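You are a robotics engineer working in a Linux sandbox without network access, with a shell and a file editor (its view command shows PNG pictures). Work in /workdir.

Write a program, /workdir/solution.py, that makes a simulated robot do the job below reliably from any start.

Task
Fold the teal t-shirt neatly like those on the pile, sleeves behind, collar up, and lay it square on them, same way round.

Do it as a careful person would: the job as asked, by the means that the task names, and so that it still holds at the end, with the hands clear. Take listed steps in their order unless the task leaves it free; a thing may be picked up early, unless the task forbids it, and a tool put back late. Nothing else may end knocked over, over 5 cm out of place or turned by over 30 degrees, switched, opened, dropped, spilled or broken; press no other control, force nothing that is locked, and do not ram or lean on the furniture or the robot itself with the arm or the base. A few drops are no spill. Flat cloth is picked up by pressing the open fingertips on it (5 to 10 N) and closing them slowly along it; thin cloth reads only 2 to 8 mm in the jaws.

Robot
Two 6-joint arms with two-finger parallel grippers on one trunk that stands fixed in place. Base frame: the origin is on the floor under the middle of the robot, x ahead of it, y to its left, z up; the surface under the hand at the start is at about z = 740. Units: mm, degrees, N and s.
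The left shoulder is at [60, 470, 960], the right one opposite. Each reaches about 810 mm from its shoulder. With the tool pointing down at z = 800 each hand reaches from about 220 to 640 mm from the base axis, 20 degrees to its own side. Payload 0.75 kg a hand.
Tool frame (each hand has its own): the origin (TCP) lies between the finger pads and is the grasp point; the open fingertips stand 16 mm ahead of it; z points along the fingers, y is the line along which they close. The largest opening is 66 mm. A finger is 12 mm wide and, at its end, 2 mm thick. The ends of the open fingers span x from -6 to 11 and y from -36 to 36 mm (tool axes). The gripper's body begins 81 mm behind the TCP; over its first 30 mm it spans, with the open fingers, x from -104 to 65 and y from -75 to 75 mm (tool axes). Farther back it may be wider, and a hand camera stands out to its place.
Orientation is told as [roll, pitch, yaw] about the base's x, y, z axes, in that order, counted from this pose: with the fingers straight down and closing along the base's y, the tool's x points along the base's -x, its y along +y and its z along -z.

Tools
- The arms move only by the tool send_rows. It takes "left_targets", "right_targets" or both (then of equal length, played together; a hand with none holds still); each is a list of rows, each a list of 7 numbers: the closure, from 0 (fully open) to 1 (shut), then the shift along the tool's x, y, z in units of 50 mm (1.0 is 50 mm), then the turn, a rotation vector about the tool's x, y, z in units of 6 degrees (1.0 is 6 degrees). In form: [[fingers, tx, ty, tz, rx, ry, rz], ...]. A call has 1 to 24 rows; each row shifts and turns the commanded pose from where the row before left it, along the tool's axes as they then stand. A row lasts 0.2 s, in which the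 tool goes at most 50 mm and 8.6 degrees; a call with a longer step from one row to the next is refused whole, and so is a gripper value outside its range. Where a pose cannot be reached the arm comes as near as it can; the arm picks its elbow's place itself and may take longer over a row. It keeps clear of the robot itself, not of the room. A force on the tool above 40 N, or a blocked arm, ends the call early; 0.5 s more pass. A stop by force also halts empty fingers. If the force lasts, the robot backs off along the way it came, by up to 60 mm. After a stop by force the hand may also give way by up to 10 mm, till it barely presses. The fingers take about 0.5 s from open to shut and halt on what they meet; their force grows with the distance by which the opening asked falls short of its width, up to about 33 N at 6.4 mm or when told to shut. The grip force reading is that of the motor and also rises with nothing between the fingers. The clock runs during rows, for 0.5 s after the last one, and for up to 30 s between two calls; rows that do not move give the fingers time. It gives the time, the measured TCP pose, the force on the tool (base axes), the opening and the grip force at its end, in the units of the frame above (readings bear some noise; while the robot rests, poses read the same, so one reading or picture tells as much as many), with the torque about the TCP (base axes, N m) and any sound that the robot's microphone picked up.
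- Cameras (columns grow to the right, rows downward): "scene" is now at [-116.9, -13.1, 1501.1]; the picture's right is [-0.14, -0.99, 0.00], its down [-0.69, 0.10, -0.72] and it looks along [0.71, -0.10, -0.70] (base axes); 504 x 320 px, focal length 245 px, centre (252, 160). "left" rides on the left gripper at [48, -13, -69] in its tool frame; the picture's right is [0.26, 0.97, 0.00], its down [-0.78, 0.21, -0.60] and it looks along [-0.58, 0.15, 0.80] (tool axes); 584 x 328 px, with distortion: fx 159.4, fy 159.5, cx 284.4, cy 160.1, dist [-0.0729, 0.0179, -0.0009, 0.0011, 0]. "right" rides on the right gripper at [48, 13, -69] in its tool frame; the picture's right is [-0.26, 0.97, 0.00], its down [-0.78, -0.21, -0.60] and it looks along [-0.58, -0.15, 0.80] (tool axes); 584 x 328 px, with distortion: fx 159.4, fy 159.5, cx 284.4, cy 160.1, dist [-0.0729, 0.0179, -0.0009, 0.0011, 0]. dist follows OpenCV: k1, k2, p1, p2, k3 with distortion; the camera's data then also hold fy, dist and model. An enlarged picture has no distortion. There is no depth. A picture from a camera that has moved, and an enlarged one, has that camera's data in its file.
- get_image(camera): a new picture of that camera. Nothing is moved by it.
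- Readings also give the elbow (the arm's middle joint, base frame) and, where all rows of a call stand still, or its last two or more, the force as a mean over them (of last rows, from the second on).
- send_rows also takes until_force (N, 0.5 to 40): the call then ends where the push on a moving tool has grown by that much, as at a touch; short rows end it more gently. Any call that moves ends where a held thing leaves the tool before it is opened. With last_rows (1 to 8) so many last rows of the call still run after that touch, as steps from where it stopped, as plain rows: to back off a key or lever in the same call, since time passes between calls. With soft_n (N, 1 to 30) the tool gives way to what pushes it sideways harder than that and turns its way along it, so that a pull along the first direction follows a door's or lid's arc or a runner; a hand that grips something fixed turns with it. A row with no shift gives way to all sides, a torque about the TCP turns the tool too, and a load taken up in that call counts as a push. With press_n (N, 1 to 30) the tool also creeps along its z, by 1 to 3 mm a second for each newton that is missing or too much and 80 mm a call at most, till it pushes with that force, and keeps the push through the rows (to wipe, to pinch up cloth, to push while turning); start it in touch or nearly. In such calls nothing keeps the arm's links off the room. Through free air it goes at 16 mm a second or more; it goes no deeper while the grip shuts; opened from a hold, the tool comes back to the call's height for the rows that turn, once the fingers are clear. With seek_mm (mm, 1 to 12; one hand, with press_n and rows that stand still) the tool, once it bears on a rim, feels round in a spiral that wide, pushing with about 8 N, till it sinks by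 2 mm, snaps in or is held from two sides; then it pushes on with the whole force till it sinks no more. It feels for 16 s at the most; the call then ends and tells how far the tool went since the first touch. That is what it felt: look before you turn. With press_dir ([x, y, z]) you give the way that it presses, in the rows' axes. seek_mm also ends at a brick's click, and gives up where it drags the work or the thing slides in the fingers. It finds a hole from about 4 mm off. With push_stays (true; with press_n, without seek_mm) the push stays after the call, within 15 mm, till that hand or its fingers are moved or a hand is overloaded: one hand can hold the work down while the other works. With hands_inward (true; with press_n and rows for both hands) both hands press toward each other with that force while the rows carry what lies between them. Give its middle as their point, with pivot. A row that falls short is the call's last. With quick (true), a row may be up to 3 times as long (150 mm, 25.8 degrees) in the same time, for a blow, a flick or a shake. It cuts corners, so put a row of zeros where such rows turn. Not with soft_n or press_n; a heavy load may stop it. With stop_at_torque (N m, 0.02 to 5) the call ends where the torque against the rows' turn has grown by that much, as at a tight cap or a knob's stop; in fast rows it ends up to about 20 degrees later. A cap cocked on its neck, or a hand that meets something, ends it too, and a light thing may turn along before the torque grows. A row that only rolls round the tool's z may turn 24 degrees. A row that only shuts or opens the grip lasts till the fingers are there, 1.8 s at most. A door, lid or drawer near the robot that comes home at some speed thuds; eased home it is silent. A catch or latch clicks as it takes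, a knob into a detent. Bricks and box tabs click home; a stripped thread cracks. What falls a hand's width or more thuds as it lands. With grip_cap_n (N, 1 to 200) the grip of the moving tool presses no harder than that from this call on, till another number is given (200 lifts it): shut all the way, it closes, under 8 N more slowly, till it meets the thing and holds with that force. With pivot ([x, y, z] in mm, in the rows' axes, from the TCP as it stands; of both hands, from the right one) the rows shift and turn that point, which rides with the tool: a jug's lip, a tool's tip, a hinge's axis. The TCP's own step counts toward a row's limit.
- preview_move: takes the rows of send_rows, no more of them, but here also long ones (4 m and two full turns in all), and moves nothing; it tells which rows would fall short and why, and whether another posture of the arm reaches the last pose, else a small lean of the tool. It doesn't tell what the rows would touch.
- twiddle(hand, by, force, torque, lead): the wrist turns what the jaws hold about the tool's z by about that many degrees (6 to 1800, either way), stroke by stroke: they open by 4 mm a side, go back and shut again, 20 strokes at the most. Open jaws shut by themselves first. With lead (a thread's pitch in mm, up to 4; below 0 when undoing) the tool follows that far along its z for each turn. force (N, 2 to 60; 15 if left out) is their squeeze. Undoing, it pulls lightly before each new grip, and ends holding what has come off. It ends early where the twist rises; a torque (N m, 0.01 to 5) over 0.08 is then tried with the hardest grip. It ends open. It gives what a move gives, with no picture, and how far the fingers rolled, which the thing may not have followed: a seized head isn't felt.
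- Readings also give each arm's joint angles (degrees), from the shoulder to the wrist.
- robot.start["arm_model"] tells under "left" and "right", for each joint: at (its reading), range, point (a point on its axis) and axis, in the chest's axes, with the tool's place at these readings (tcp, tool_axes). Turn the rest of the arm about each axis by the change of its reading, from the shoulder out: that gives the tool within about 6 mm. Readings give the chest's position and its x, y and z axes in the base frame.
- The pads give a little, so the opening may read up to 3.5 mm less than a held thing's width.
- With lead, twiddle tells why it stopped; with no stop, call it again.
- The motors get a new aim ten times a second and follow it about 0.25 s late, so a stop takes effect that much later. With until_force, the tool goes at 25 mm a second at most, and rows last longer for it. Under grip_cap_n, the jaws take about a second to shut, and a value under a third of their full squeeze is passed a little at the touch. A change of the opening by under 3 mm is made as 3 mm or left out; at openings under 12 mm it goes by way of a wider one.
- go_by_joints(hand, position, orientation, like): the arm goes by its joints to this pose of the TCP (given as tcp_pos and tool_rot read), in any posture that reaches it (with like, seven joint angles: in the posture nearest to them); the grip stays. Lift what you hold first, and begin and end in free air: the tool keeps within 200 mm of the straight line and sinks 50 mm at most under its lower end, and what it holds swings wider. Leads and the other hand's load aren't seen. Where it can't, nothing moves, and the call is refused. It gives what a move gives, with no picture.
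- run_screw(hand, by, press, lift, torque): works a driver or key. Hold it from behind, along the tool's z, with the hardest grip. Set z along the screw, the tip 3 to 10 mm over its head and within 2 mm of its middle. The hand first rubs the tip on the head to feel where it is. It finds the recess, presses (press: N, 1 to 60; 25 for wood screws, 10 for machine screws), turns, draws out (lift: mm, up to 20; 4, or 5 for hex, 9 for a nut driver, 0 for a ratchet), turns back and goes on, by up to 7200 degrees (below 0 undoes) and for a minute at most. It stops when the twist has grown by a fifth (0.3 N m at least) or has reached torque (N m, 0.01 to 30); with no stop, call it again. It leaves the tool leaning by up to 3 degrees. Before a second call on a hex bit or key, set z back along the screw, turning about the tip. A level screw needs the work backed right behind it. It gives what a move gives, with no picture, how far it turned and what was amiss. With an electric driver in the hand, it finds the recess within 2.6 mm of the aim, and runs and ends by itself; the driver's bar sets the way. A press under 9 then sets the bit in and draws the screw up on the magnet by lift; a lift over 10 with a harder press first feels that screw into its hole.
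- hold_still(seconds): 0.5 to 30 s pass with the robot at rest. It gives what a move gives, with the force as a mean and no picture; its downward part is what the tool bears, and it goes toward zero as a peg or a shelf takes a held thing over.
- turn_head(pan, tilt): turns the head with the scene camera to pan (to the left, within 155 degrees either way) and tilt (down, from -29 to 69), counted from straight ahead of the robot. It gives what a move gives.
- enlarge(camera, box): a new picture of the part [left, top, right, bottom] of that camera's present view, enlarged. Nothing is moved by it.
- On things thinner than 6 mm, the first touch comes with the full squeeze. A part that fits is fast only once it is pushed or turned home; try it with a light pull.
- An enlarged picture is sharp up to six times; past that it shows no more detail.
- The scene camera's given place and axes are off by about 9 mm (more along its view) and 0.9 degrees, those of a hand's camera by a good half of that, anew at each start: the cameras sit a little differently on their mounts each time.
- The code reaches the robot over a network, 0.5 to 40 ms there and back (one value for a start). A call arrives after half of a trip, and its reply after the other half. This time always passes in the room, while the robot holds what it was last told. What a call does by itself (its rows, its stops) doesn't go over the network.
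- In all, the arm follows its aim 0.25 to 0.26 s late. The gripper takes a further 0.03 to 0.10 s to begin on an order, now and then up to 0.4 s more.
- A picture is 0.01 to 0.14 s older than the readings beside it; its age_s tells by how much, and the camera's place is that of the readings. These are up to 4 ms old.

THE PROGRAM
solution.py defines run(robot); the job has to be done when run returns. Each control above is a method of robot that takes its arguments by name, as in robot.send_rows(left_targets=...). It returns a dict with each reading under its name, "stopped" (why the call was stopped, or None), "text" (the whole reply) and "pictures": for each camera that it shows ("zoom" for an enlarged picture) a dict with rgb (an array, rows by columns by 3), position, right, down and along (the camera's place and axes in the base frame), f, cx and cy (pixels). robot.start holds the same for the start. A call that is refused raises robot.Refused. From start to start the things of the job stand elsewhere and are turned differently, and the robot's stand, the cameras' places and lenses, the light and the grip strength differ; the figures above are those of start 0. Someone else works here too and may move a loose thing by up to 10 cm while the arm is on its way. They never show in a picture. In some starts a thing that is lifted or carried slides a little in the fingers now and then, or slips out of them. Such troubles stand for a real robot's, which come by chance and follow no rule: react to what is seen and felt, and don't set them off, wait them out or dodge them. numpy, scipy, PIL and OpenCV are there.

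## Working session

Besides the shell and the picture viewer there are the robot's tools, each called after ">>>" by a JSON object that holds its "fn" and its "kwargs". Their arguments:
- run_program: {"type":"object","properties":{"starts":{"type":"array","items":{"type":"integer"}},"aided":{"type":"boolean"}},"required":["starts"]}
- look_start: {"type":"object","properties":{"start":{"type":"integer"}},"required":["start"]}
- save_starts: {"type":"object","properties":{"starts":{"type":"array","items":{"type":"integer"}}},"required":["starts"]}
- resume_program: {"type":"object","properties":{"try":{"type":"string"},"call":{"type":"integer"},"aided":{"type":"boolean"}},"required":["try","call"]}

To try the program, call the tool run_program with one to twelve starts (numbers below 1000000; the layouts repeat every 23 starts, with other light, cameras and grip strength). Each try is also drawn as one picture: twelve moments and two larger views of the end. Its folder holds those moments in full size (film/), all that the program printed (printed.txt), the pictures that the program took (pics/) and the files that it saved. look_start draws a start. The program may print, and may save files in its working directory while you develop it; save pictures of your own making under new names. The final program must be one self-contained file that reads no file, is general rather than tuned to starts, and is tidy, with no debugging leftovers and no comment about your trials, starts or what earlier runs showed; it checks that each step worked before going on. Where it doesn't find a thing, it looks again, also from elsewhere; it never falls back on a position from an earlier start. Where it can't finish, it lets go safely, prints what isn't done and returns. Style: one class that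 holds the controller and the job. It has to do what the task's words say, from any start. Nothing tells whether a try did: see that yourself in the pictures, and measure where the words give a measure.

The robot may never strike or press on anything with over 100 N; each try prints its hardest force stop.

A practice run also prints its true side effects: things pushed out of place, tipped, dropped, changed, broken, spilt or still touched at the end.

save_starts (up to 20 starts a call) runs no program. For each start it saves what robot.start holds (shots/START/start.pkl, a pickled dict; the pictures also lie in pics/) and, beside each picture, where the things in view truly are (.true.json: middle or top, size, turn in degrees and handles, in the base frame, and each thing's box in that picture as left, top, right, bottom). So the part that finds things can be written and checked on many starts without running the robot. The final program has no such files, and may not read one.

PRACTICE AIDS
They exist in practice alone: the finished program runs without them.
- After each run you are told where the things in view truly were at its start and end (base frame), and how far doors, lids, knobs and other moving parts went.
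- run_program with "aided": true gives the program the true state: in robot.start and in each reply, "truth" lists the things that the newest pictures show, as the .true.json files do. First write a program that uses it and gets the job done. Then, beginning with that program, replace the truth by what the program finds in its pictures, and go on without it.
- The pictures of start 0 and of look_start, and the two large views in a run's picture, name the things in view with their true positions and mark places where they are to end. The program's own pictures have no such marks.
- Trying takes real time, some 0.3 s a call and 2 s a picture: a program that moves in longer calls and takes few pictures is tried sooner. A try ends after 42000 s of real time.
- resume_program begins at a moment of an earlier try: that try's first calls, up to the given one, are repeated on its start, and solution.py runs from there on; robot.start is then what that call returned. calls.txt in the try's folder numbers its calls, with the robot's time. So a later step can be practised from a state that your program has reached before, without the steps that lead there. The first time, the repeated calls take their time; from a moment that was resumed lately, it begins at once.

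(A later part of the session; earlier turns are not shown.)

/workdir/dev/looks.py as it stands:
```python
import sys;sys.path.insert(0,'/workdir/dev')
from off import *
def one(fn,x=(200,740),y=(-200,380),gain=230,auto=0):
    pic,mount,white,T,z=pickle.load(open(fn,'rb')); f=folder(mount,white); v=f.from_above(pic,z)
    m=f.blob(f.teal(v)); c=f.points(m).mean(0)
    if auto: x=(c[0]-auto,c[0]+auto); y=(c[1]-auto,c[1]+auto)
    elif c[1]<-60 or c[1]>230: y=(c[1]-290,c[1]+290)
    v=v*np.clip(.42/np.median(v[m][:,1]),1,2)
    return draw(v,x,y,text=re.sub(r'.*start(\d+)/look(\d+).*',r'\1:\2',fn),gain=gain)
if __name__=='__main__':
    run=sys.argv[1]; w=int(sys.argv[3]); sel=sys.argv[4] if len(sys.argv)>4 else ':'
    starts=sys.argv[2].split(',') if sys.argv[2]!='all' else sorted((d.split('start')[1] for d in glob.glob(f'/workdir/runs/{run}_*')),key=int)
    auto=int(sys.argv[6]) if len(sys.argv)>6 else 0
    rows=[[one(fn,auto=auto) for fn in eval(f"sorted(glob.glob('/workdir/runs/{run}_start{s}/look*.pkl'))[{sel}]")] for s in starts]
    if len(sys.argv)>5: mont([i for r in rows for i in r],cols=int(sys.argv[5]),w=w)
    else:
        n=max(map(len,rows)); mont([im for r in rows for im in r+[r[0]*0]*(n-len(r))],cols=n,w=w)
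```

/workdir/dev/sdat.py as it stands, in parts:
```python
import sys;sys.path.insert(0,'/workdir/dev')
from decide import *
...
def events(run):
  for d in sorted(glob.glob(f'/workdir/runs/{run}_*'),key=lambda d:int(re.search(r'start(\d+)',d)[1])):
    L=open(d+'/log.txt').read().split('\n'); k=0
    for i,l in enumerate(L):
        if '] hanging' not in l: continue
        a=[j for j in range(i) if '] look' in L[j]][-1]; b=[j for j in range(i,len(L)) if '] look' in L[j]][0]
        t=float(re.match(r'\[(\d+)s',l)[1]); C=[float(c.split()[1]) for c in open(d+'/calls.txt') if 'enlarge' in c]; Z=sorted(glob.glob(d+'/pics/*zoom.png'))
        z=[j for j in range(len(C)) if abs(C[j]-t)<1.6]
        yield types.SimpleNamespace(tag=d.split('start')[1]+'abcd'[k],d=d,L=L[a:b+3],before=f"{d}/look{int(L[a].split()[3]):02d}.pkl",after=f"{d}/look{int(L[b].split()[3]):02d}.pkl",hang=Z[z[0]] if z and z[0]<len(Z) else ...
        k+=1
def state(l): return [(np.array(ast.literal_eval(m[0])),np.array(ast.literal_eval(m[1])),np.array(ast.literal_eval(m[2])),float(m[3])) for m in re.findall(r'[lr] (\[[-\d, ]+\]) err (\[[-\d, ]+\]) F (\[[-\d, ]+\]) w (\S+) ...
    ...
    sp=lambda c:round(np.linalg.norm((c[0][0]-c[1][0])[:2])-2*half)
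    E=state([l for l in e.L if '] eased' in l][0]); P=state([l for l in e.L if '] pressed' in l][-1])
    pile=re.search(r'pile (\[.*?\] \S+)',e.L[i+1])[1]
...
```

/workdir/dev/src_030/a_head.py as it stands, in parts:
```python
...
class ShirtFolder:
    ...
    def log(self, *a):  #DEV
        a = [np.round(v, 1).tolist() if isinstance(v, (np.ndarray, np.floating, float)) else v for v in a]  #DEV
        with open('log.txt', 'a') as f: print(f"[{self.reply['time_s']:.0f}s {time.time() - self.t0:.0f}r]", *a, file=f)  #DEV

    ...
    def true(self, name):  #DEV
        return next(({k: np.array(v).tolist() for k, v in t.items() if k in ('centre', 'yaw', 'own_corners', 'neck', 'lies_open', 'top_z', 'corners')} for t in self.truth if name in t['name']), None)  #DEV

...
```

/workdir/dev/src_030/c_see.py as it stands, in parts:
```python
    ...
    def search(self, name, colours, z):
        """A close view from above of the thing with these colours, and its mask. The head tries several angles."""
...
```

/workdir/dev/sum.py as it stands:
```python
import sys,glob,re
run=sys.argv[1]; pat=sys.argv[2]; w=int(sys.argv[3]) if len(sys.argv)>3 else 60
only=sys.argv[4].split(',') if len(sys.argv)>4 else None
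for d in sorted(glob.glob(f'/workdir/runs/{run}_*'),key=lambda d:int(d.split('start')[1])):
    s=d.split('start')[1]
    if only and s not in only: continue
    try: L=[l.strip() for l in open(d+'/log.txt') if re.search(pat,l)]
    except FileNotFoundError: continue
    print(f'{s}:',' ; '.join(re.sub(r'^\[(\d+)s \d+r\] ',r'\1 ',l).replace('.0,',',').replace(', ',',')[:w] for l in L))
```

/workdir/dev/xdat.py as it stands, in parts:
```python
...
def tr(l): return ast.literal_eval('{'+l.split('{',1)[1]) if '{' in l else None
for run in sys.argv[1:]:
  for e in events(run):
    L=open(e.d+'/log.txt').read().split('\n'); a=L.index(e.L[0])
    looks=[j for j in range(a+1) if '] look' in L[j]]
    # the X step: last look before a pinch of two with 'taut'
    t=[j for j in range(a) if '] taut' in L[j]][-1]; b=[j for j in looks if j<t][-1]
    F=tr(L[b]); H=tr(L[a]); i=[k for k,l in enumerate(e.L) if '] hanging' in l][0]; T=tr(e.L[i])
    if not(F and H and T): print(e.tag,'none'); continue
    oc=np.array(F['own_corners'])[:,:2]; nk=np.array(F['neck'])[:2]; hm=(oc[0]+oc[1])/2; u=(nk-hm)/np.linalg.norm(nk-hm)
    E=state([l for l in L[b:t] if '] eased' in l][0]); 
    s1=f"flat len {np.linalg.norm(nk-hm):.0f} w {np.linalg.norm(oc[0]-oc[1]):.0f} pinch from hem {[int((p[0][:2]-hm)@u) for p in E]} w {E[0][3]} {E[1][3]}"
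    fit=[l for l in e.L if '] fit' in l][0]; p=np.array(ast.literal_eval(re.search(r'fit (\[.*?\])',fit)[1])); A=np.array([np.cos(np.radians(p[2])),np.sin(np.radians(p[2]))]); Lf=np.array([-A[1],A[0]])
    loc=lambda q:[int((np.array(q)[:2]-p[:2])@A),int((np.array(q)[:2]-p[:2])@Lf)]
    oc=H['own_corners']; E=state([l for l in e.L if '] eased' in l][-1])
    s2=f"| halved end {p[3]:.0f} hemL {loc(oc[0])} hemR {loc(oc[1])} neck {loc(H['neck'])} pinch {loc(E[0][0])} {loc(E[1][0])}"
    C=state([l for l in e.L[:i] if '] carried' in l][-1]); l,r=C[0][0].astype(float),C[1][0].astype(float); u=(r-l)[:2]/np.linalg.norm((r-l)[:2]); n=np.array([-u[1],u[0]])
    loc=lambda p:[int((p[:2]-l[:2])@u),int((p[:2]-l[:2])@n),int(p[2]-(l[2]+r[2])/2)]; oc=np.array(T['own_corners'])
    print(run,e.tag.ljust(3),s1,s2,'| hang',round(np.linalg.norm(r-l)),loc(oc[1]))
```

View /workdir/pics/b.png

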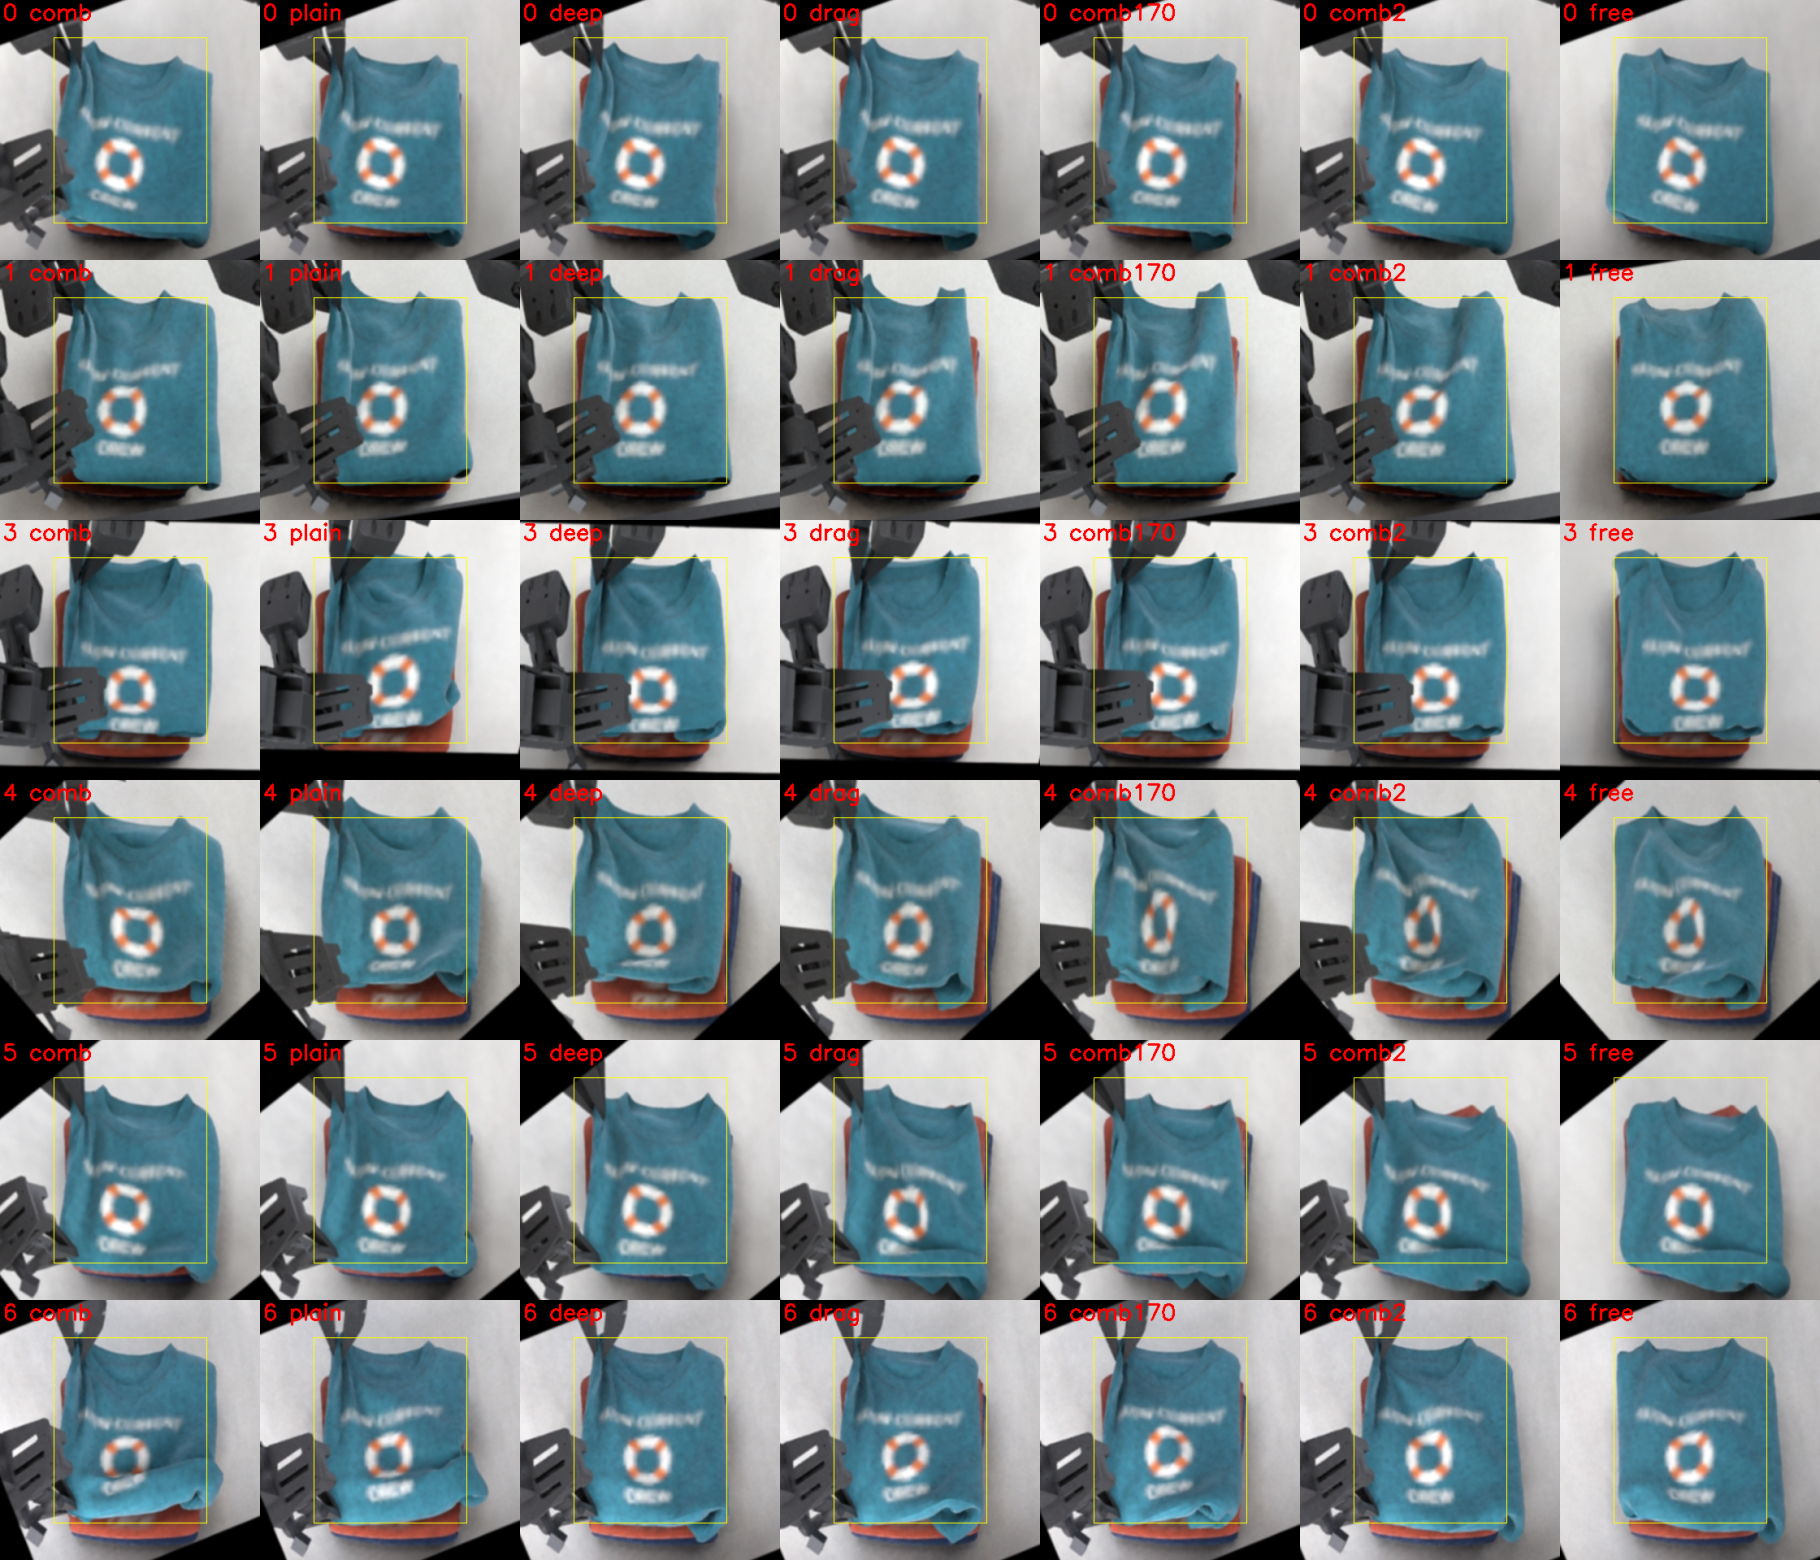

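View /workdir/pics/a.png

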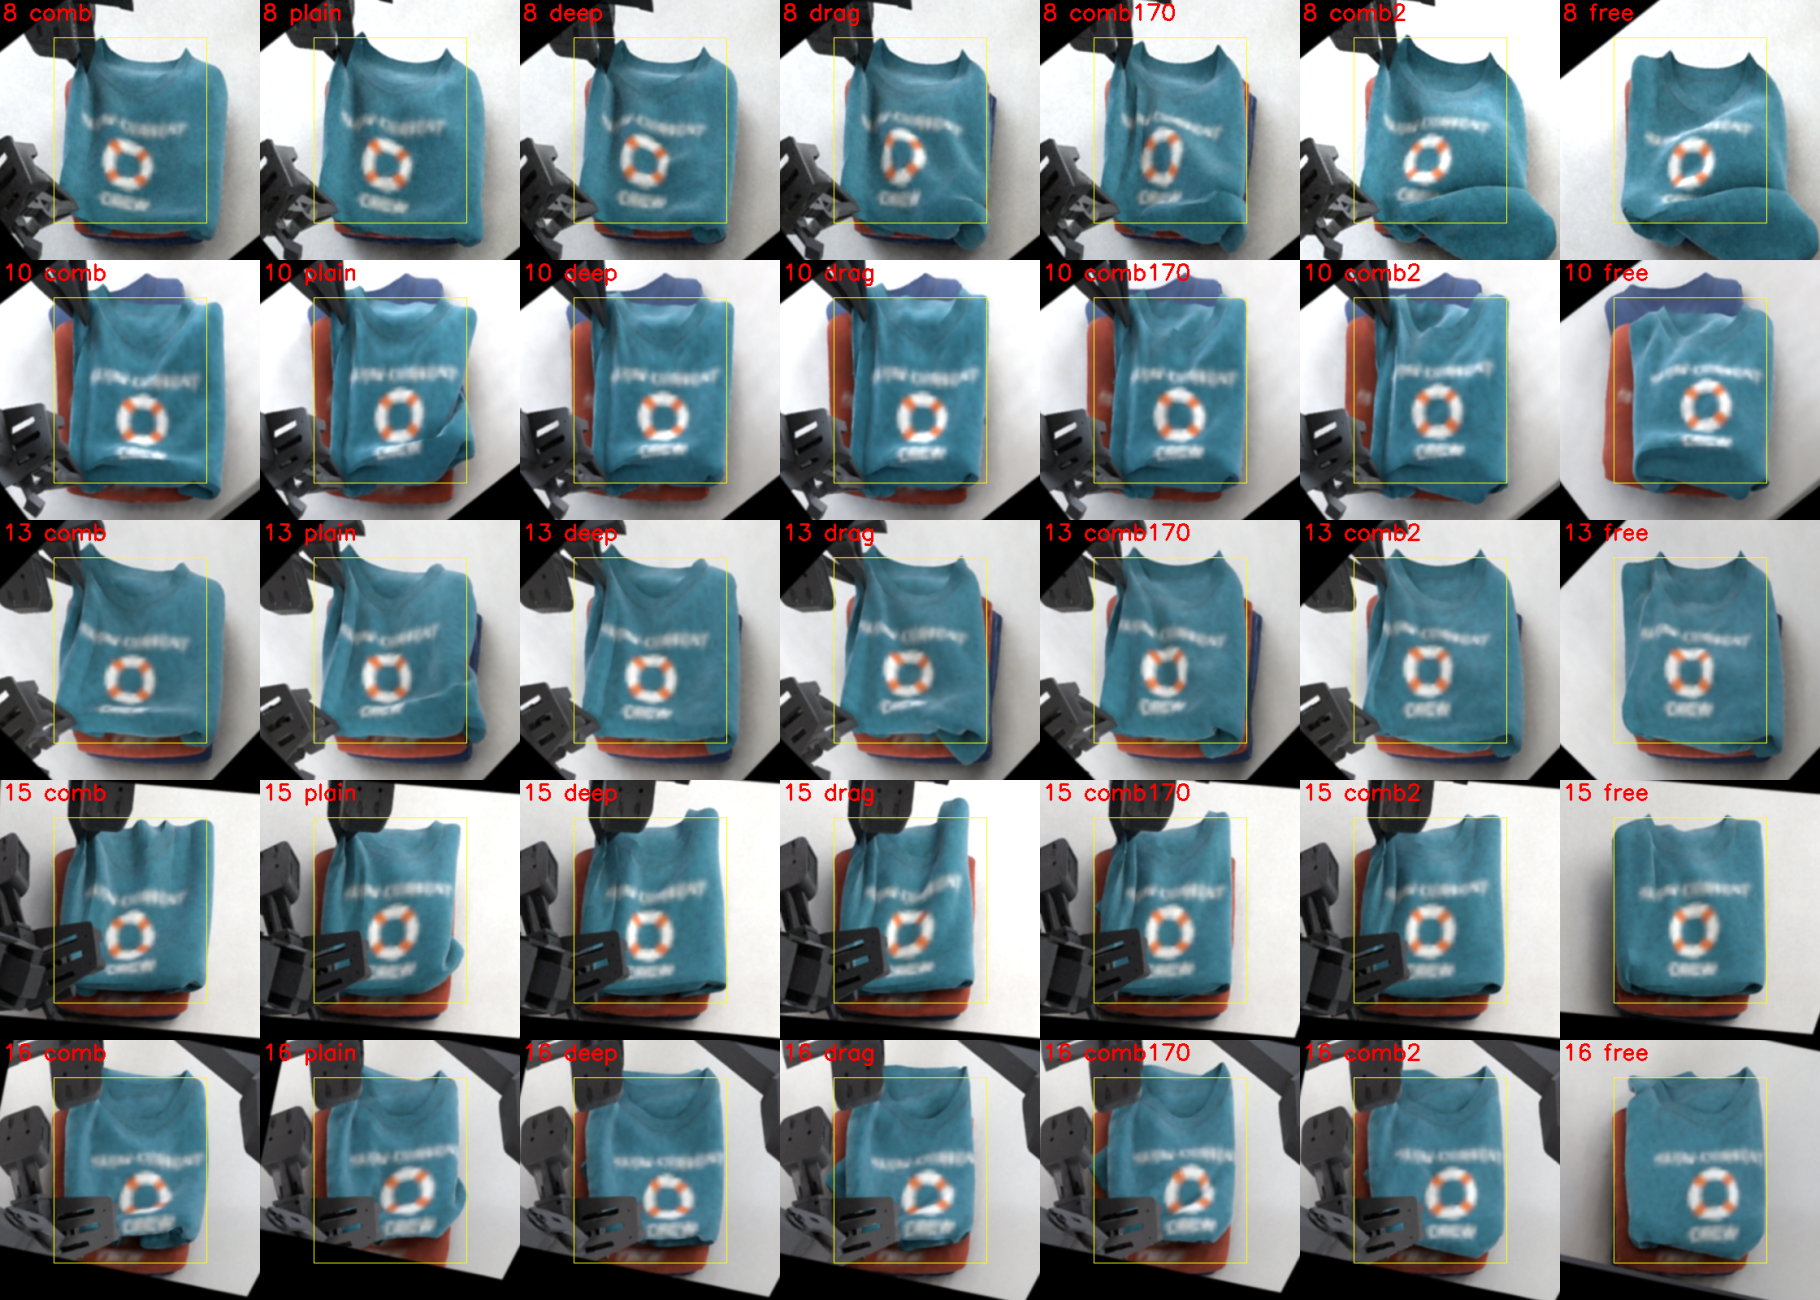

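```bash
cd /workdir; cat > dev/bias.py <<'E'
import sys;sys.path.insert(0,'/workdir/dev')
from sdat import *
def tr(l): return ast.literal_eval('{'+l.split('{',1)[1]) if '{' in l else None
rows=[]
for run in sys.argv[1:]:
  for e in events(run):
    L=open(e.d+'/log.txt').read().split('\n'); a=L.index(e.L[0])
    looks=[j for j in range(a+1) if '] look' in L[j]]
    t=[j for j in range(a) if '] taut' in L[j]][-1]; b=[j for j in looks if j<t][-1]
    F=tr(L[b]); H=tr(L[a])
    if not(F and H): continue
    oc=np.array(F['own_corners'])[:,:2]; nk=np.array(F['neck'])[:2]; hm=(oc[0]+oc[1])/2; u=(nk-hm)/np.linalg.norm(nk-hm)
    p=np.array(ast.literal_eval(re.search(r'fit (\[.*?\])',L[b+2])[1])); A=np.array([np.cos(np.radians(p[2])),np.sin(np.radians(p[2]))])
    cam=[(p[:2]+131*A-nk)@A,(p[:2]+p[3]*A-hm)@A]
    pin=[np.array(ast.literal_eval(m)) for m in re.findall(r'\[[-\d., ]+\]',[l for l in L[b:t] if '] pinch ' in l][0].split('pinch')[1])]
    P=state([l for l in L[b:t] if '] pressed' in l][0]); E=state([l for l in L[b:t] if '] eased' in l][0])
    fit=[l for l in e.L if '] fit' in l][0]; q=np.array(ast.literal_eval(re.search(r'fit (\[.*?\])',fit)[1])); A2=np.array([np.cos(np.radians(q[2])),np.sin(np.radians(q[2]))])
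    o2=np.array(H['own_corners'])[:,:2]; over=(o2[0]-np.array(H['neck'])[:2])@A2; overR=(o2[1]-np.array(H['neck'])[:2])@A2
    mount=[l for l in L if '] mount' in l][0].split('mount')[1].split('res')[0]
    rows.append((int(e.tag[:-1]),f"{run} {e.tag.ljust(3)} cam neck {cam[0]:4.0f} hem {cam[1]:4.0f} fitend {p[3]:.0f} | read-aim {[int((E[k][0][:2]-pin[k][:2])@A) for k in (0,1)]} z {[int(P[k][0][2]) for k in (0,1)]} | read from neck {[int((E[k][0][:2]-nk)@u) for k in (0,1)]} | hem over neck {over:4.0f} {overR:4.0f} end {q[3]:.0f} {mount}"))
for r in sorted(rows): print(r[1])
E
python3 dev/bias.py 027 030 031
```

```text
027 0a  cam neck   -0 hem   -5 fitend -290 | read-aim [0, 1] z [742, 741] | read from neck [-205, -206] | hem over neck  -16  -35 end -84  [-0.0, 0.4, 0.1, -2.9, 3.0, -3.8] 
030 0a  cam neck    0 hem   -2 fitend -291 | read-aim [0, 1] z [742, 742] | read from neck [-207, -203] | hem over neck  -14  -40 end -84  [0.0, 0.4, 0.1, -2.9, 2.1, -5.7] 
031 0a  cam neck   -0 hem   -6 fitend -291 | read-aim [0, 1] z [742, 742] | read from neck [-212, -201] | hem over neck  -29  -27 end -89  [0.0, 0.4, 0.1, -3.1, 2.7, -3.9] 
027 1a  cam neck    3 hem   -1 fitend -289 | read-aim [1, 0] z [742, 743] | read from neck [-204, -201] | hem over neck  -22  -66 end -91  [0.4, -1.5, 0.2, 1.5, 3.1, -0.1] 
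030 1a  cam neck    6 hem   -5 fitend -290 | read-aim [0, 1] z [742, 744] | read from neck [-206, -194] | hem over neck  -22  -50 end -88  [0.5, -1.5, 0.1, 1.3, 2.8, -0.1] 
031 1a  cam neck    4 hem   -6 fitend -293 | read-aim [0, 1] z [742, 743] | read from neck [-206, -199] | hem over neck  -35  -56 end -95  [0.5, -1.5, 0.2, 1.4, 2.9, 0.1] 
027 3a  cam neck   19 hem    5 fitend -296 | read-aim [-1, 1] z [744, 742] | read from neck [-190, -186] | hem over neck   13   12 end -93  [0.3, 0.3, -1.0, 0.4, 1.2, 2.2] 
030 3a  cam neck   15 hem    9 fitend -300 | read-aim [0, 3] z [743, 742] | read from neck [-189, -190] | hem over neck   36    4 end -94  [0.3, 0.3, -1.0, 0.4, 1.4, 1.7] 
031 3a  cam neck   15 hem   -1 fitend -302 | read-aim [0, 1] z [743, 742] | read from neck [-193, -189] | hem over neck   20   13 end -93  [0.3, 0.3, -1.0, 0.4, 1.3, 2.2] 
027 4a  cam neck    9 hem   -1 fitend -296 | read-aim [0, 3] z [744, 741] | read from neck [-198, -193] | hem over neck   -8  -14 end -84  [0.5, -0.8, -0.4, 5.0, 3.0, -3.8] 
030 4a  cam neck   11 hem    4 fitend -294 | read-aim [2, 2] z [743, 741] | read from neck [-194, -193] | hem over neck   -2   -5 end -81  [0.6, -0.8, -0.5, 5.1, 2.9, -3.7] 
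031 4a  cam neck    9 hem   -0 fitend -295 | read-aim [1, 2] z [743, 741] | read from neck [-197, -194] | hem over neck  -10  -11 end -84  [0.5, -0.8, -0.4, 4.9, 3.0, -4.0] 
027 5a  cam neck   -1 hem   -9 fitend -291 | read-aim [0, 1] z [741, 742] | read from neck [-209, -205] | hem over neck  -35  -73 end -92  [-0.3, -0.2, -0.6, 2.3, -1.3, 1.4] 
027 5b  cam neck   -2 hem   -5 fitend -297 | read-aim [-1, 1] z [741, 742] | read from neck [-211, -205] | hem over neck  -25  -30 end -90  [-0.3, -0.2, -0.6, 2.3, -1.3, 1.4] 
027 5c  cam neck   -0 hem  -10 fitend -297 | read-aim [-2, 0] z [741, 742] | read from neck [-205, -211] | hem over neck  -30  -31 end -89  [-0.3, -0.2, -0.6, 2.3, -1.3, 1.4] 
030 5a  cam neck   -3 hem   -3 fitend -289 | read-aim [0, 2] z [741, 742] | read from neck [-213, -204] | hem over neck  -40  -46 end -92  [-0.3, -0.2, -0.5, 2.2, -1.1, 1.6] 
031 5a  cam neck   -3 hem   -7 fitend -292 | read-aim [0, 2] z [741, 742] | read from neck [-214, -203] | hem over neck  -40  -15 end -83  [-0.3, -0.2, -0.5, 2.2, -1.3, 1.5] 
027 6a  cam neck    9 hem   -2 fitend -298 | read-aim [0, 2] z [743, 742] | read from neck [-198, -196] | hem over neck   -4  -22 end -84  [0.1, 0.1, -1.0, 0.5, 1.4, 13.5] 
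030 6a  cam neck    6 hem   -1 fitend -297 | read-aim [0, 1] z [742, 741] | read from neck [-202, -198] | hem over neck   -8  -24 end -85  [-0.0, 0.1, -0.9, 0.3, 2.7, 15.4] 
031 6a  cam neck    7 hem   -2 fitend -294 | read-aim [0, 2] z [743, 741] | read from neck [-198, -198] | hem over neck   -5  -20 end -85  [0.1, 0.1, -1.0, 0.7, 1.5, 14.8] 
027 8a  cam neck   -4 hem   -6 fitend -288 | read-aim [-1, 1] z [743, 741] | read from neck [-221, -200] | hem over neck  -33  -27 end -93  [-0.2, 0.4, -0.4, 0.1, 0.1, 2.3] 
027 8b  cam neck    5 hem   -3 fitend -286 | read-aim [1, 2] z [743, 741] | read from neck [-197, -202] | hem over neck  -27  -59 end -90  [-0.2, 0.4, -0.4, 0.1, 0.1, 2.3] 
027 8c  cam neck    3 hem   -8 fitend -284 | read-aim [0, 4] z [743, 741] | read from neck [-204, -199] | hem over neck  -35  -51 end -91  [-0.2, 0.4, -0.4, 0.1, 0.1, 2.3] 
027 8d  cam neck    1 hem  -10 fitend -287 | read-aim [1, 5] z [743, 741] | read from neck [-205, -200] | hem over neck  -36  -42 end -94  [-0.2, 0.4, -0.4, 0.1, 0.1, 2.3] 
030 8a  cam neck   -2 hem   -6 fitend -291 | read-aim [0, 2] z [743, 742] | read from neck [-212, -204] | hem over neck  -29  -25 end -89  [-0.3, 0.5, -0.3, 0.3, 0.2, 2.4] 
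031 8a  cam neck   -2 hem   -8 fitend -298 | read-aim [0, 1] z [743, 742] | read from neck [-212, -204] | hem over neck  -29  -29 end -90  [-0.2, 0.4, -0.3, 0.3, 0.1, 2.6] 
027 9a  cam neck   -4 hem   -6 fitend -285 | read-aim [1, 0] z [742, 740] | read from neck [-209, -210] | hem over neck  -39  -49 end -94  [0.8, 0.6, -1.6, -0.9, 4.6, -0.1] 
027 9b  cam neck   -4 hem   -1 fitend -284 | read-aim [2, 3] z [742, 739] | read from neck [-208, -206] | hem over neck  -18  -33 end -94  [0.8, 0.6, -1.6, -0.9, 4.6, -0.1] 
027 9c  cam neck   -6 hem   -5 fitend -287 | read-aim [2, 2] z [742, 739] | read from neck [-208, -211] | hem over neck   -7  -13 end -83  [0.8, 0.6, -1.6, -0.9, 4.6, -0.1] 
030 9a  cam neck   -6 hem   -6 fitend -288 | read-aim [1, 1] z [743, 740] | read from neck [-206, -216] | hem over neck  -33  -73 end -94  [0.8, 0.6, -1.6, -0.8, 4.8, -0.2] 
027 10a cam neck    8 hem   -3 fitend -294 | read-aim [0, 3] z [744, 740] | read from neck [-197, -196] | hem over neck   -0    7 end -79  [0.4, -0.3, -1.7, 5.8, 2.9, -1.7] 
027 10b cam neck   10 hem    0 fitend -296 | read-aim [1, 4] z [744, 740] | read from neck [-194, -193] | hem over neck   11   14 end -87  [0.4, -0.3, -1.7, 5.8, 2.9, -1.7] 
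027 10c cam neck    6 hem   -2 fitend -292 | read-aim [1, 4] z [744, 740] | read from neck [-194, -201] | hem over neck   -5   -0 end -81  [0.4, -0.3, -1.7, 5.8, 2.9, -1.7] 
027 10d cam neck    9 hem   -2 fitend -290 | read-aim [0, 3] z [744, 740] | read from neck [-191, -202] | hem over neck    8   -1 end -85  [0.4, -0.3, -1.7, 5.8, 2.9, -1.7] 
031 10a cam neck   12 hem   -2 fitend -277 | read-aim [1, 4] z [744, 740] | read from neck [-192, -191] | hem over neck  -29  -23 end -85  [0.4, -0.3, -1.8, 6.5, 2.9, -1.4] 
027 13a cam neck    5 hem   -1 fitend -292 | read-aim [0, 1] z [742, 741] | read from neck [-211, -191] | hem over neck  -17  -26 end -84  [0.4, -0.2, -0.2, 1.8, 8.6, -13.0] 
031 13a cam neck    5 hem   -2 fitend -291 | read-aim [1, 2] z [743, 742] | read from neck [-203, -196] | hem over neck  -11  -28 end -82  [0.6, -0.2, -0.4, 1.5, 4.7, -14.7] 
027 15a cam neck   11 hem    0 fitend -299 | read-aim [0, 0] z [742, 742] | read from neck [-196, -195] | hem over neck   10  -22 end -85  [0.3, -0.5, 0.3, 2.3, 0.8, 2.0] 
027 15b cam neck    9 hem   -1 fitend -292 | read-aim [2, 0] z [742, 743] | read from neck [-193, -197] | hem over neck    4    1 end -79  [0.3, -0.5, 0.3, 2.3, 0.8, 2.0] 
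027 15c cam neck   10 hem   -0 fitend -291 | read-aim [0, 6] z [743, 744] | read from neck [-195, -192] | hem over neck   -0   -4 end -81  [0.3, -0.5, 0.3, 2.3, 0.8, 2.0] 
027 15d cam neck   25 hem   -1 fitend -284 | read-aim [1, -1] z [742, 743] | read from neck [-177, -185] | hem over neck   -3  -23 end -85  [0.3, -0.5, 0.3, 2.3, 0.8, 2.0] 
030 15a cam neck   11 hem   -1 fitend -298 | read-aim [0, 0] z [742, 742] | read from neck [-192, -197] | hem over neck    1   -3 end -82  [0.2, -0.5, 0.3, 1.9, 0.8, 1.7] 
031 15a cam neck   12 hem   -1 fitend -300 | read-aim [0, 0] z [742, 742] | read from neck [-194, -194] | hem over neck  -10  -14 end -86  [0.3, -0.5, 0.3, 2.1, 0.6, 1.6] 
027 16a cam neck   13 hem    1 fitend -300 | read-aim [0, 0] z [742, 743] | read from neck [-200, -188] | hem over neck   10    9 end -84  [-0.1, 0.8, 0.4, -1.9, -0.4, 2.1] 
027 16b cam neck   41 hem    4 fitend -280 | read-aim [1, 1] z [742, 747] | read from neck [-161, -168] | hem over neck    8   -7 end -76  [-0.1, 0.8, 0.4, -1.9, -0.4, 2.1] 
030 16a cam neck   11 hem    7 fitend -296 | read-aim [0, 0] z [742, 743] | read from neck [-195, -194] | hem over neck    7    3 end -82  [-0.2, 0.8, 0.4, -2.0, -0.3, 2.6] 
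031 16a cam neck   13 hem    3 fitend -296 | read-aim [1, 0] z [742, 743] | read from neck [-195, -190] | hem over neck   22   -6 end -91  [-0.1, 0.8, 0.4, -1.9, -0.4, 2.2] 
```

```bash
cd /workdir; python3 dev/looks.py 031 3,8,9,10 245 :8; python3 dev/sum.py 031 'fit|pinch |eased|STOP|taut|shake' 200 9 | head -50
```

```text
9: 18 fit [459.6,141.9,29.3,-40.9] mean 18.799999237060547 [27,9,0,-8,-4,0,2,3,10,20,39] [40,16,3,-6,-17,-11,-23,-7,16,21,35] [64,68] ; 18 fit [475.8,169.3,-219.8,-104.2] mean 66.69999694824219 [73,61,47,41,25,17,25,48,61,64,70] [50,23,-4,-16,-14,-4,-1,4,5,25,45] [191,167,143,119,96,77,61,188,161,134,110,90,75,70] ; 18 shake tips {'left': array([403.40033983,231.43582548]),'right': array([486.93197541, 49.10200764])} 0 ; 18 pinch [412,224,-65.3,9.0] [487,61,77.2,36.0] ; 28 eased | l [414,226,745] err [0,2,-1] F [1,-2,4] w 3.8 g 5 | r [489,63,733] err [-1,-10,-2] F [6,5,3] w 2.9 g 27 ; 39 STOP stopped in row 12 (left hand): the force on the tool changed by as much as was asked; the commanded pose now l [] ; 39 taut 246.5 ; 51 fit [477.4,144.7,-9.5,-170.5] mean 2.9000000953674316 [0,0,0,2,8,25,1,3,0,0,0] [3,2,-1,-1,-1,-2,-2,-2,0,2,3] [-4,-6] ; 51 fit [479.3,187.5,75.8,-209.4] mean 11.399999618530273 [2,-18,-41,-26,-6,1,6,16,13,4,-5] [-14,-28,-9,10,8,6,3,0,-2,-5,-6] [65,37,15,8,4,-1,-3,-1,-7,4,8,6,8,17] ; 51 shake hem {'left': array([342.,331.]),'right': array([290., 15.])} 2 ; 51 pinch [355,312,-9.8,0.0] [306,27,-9.8,0.0] ; 62 eased | l [353,309,742] err [-4,0,-1] F [1,-1,1] w 3.4 g 27 | r [306,30,736] err [0,1,-1] F [1,1,5] w 2.5 g 28 ; 66 taut 156.0 ; 80 fit [377.2,42.7,-177.2,-268.5] mean 3.799999952316284 [0,-2,0,-1,-2,-2,-2,-1,0,0,0] [15,7,-2,-9,-11,-5,-2,-4,-3,5,14] [-6,-1] ; 80 fit [528.8,37.5,0.4,-284.2] mean 4.599999904632568 [-1,-1,4,3,3,-1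,2,-1,1,-2,-3] [10,9,5,3,-1,-3,-3,-1,-6,-6,6] [25,16,11,5,0,-6,-9,9,0,-2,-2,0,1,3] ; 80 shake hem {'left': array([243.36679497,191.3545863 ]),'right': array([ 245.7451098 ,-120.63634886])} 2 ; 80 pinch [257,150,3.6,0.0] [273,-104,3.6,0.0] ; 89 eased | l [256,151,743] err [-2,1,-1] F [1,-3,1] w 2.6 g 26 | r [272,-103,738] err [-1,-2,0] F [1,1,4] w 3.2 g 28 ; 94 STOP stopped in row 2 (right hand): the force on the tool changed by as much as was asked; the commanded pose now l [] ; 94 taut 139.3 ; 109 fit [536.6,38.6,-2.9,122.7] mean 4.5 [0,0,0,-4,0,0,0,-1,0,0,0] [17,6,-4,-11,-7,-2,-3,-12,2,11,19] [-6,3] ; 109 fit [540.4,42.8,-0.1,-292.0] mean 1.899999976158142 [-1,-2,1,4,2,-2,-2,-2,4,1,-2] [1,0,0,0,0,0,-1,-1,-2,-2,1] [5,3,1,-1,-1,-2,-3,5,-4,-2,-1,1,2,2] ; 109 pinch [464.6,183.9,-90.1,0.0] [464.2,-94.1,89.9,0.0] ; 117 eased | l [465,184,742] err [-2,4,-1] F [-1,1,5] w 2.5 g 21 | r [464,-95,739] err [-3,-2,-2] F [-1,-1,4] w 2.0 g 25 ; 121 taut 160.0 ; 128 STOP  ["right hand out of reach,approached as far as the arm can: row 15 (row 15: the arm would meet the robot's body; short by 3.0 mm and 1.0 degrees)"] ; 148 fit [420.1,66.4,1.3,-56.9] mean 3.0999999046325684 [0,0,1,4,7,7,0,-1,-1,0,-1] [3,0,1,6,1,-2,-4,-3,-1,-1,1] [18,11] ; 148 fit [459.1,1.2,-78.1,-228.9] mean 42.599998474121094 [42,30,14,15,12,18,17,29,38,53,67] [80,55,29,11,11,3,-16,-30,-16,-6,21] [60,44,30,23,28,35,40,119,107,98,94,86,80,76] ; 148 shake tips {'right': array([ 425.34662717,-116.52850549]),'left': array([459.45248696,268.74155276])} 0 ; 148 pinch [428,-106,84.6,0.0] [462,255,-95.4,0.0] ; 157 eased | l [463,257,740] err [-1,4,-2] F [1,0,2] w 2.9 g 24 | r [430,-107,738] err [4,-1,-3] F [2,0,8] w 3.2 g 27 ; 162 STOP stopped in row 4 (right hand): the force on the tool changed by as much as was asked; the commanded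 pose now l [] ; 162 taut 213.3 ; 174 fit [611.6,58.7,-183.4,-7.5] mean 7.199999809265137 [0,0,4,12,18,3,0,7,1,0,0] [-1,0,-1,1,3,4,4,2,1,-6,-7] [45,52] ; 174 fit [608.5,162.8,66.6,-240.4] mean 55.20000076293945 [131,110,88,65,39,15,-10,-1,21,32,42] [18,-6,-21,-7,7,-11,4,26,48,71,95] [133,117,106,93,85,82,68,38,36,47,56,71,87,99] ; 174 shake tips {'left': array([625.12625214,288.42265157]),'right': array([ 596.80468488,-106.6908857 ])} 2 ; 174 pinch [626,288,-94.2,12.0] [597,-107,63.3,21.0] ; 183 eased | l [631,288,742] err [-2,2,-2] F [1,0,6] w 0.0 g 22 | r [603,-108,735] err [-1,-8,-3] F [4,2,5] w 3.6 g 26 ; 191 fit [629.8,47.9,-181.2,7.4] mean 8.300000190734863 [0,0,0,14,6,0,-6,-5,-2,0,0] [-3,-2,-1,0,2,3,2,-3,-5,-12,-3] [64,65] ; 191 fit [579.5,138.2,83,-205.8] mean 53.79999923706055 [84,59,33,9,-9,-12,-10,13,24,35,54] [57,30,3,-20,-21,-2,-10,1,27,52,78] [123,112,102,93,86,82,79,90,84,79,79,87,95,102] ; 191 shake tips {'left': array([618.82810904,280.8782658 ]),'right': array([ 602.85858671,-107.03229036])} 0 ; 191 pinch [603,251,-90.5,0.0] [600,-103,67,24.0] ; 199 eased | l [608,247,744] err [-2,0,-1] F [4,-1,10] w 6.2 g 16 | r [606,-103,734] err [0,-8,-2] F [8,4,4] w 6.9 g 3 ; 205 STOP stopped in row 3 (right hand): the force on the tool changed by as much as was asked; the commanded pose now l [] ; 205 taut 198.1 ; 206 STOP stopped in row 2 (left hand): the force on the tool changed by as much as was asked; the commanded pose now li [] ; 206 taut 200.8 ; 218 fit [525.5,123.5,-8.2,-2.6] mean 7.199999809265137 [-6,-2,0,4,0,0,0,9,4,0,0] [0,-1,-2,-3,-3,-2,-2,-1,1,2,3] [63,61] ; 218 fit [588.3,133.9,76,-191.6] mean 51.20000076293945 [73,50,29,6,-16,-37,-18,-1,3,25,50] [29,6,-15,-29,-12,4,-4,14,40,66,93] [145,132,119,113,109,104,100,69,50,43,50,56,63,71] ; 218 shake tips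 {'right': array([620.09945953,-97.30367145]),'left': array([636.08670867,315.85046784])} 2 ; 218 pinch [618,-84,50.2,30.0] [633,289,-84.8,12.0] ; 228 eased | l [635,287,745] err [-3,-1,0] F [-5,1,4] w 4.9 g 27 | r [620,-84,738] err [-3,-9,-2] F [6,3,3] w 3.5 g 27 ; 233 STOP stopped in row 3 (left hand): the force on the tool changed by as much as was asked; the commanded pose now li [] ; 233 taut 203.6 ; 234 STOP stopped in row 1 (right hand): the force on the tool changed by as much as was asked; the commanded pose now l [] ; 234 taut 202.1
```

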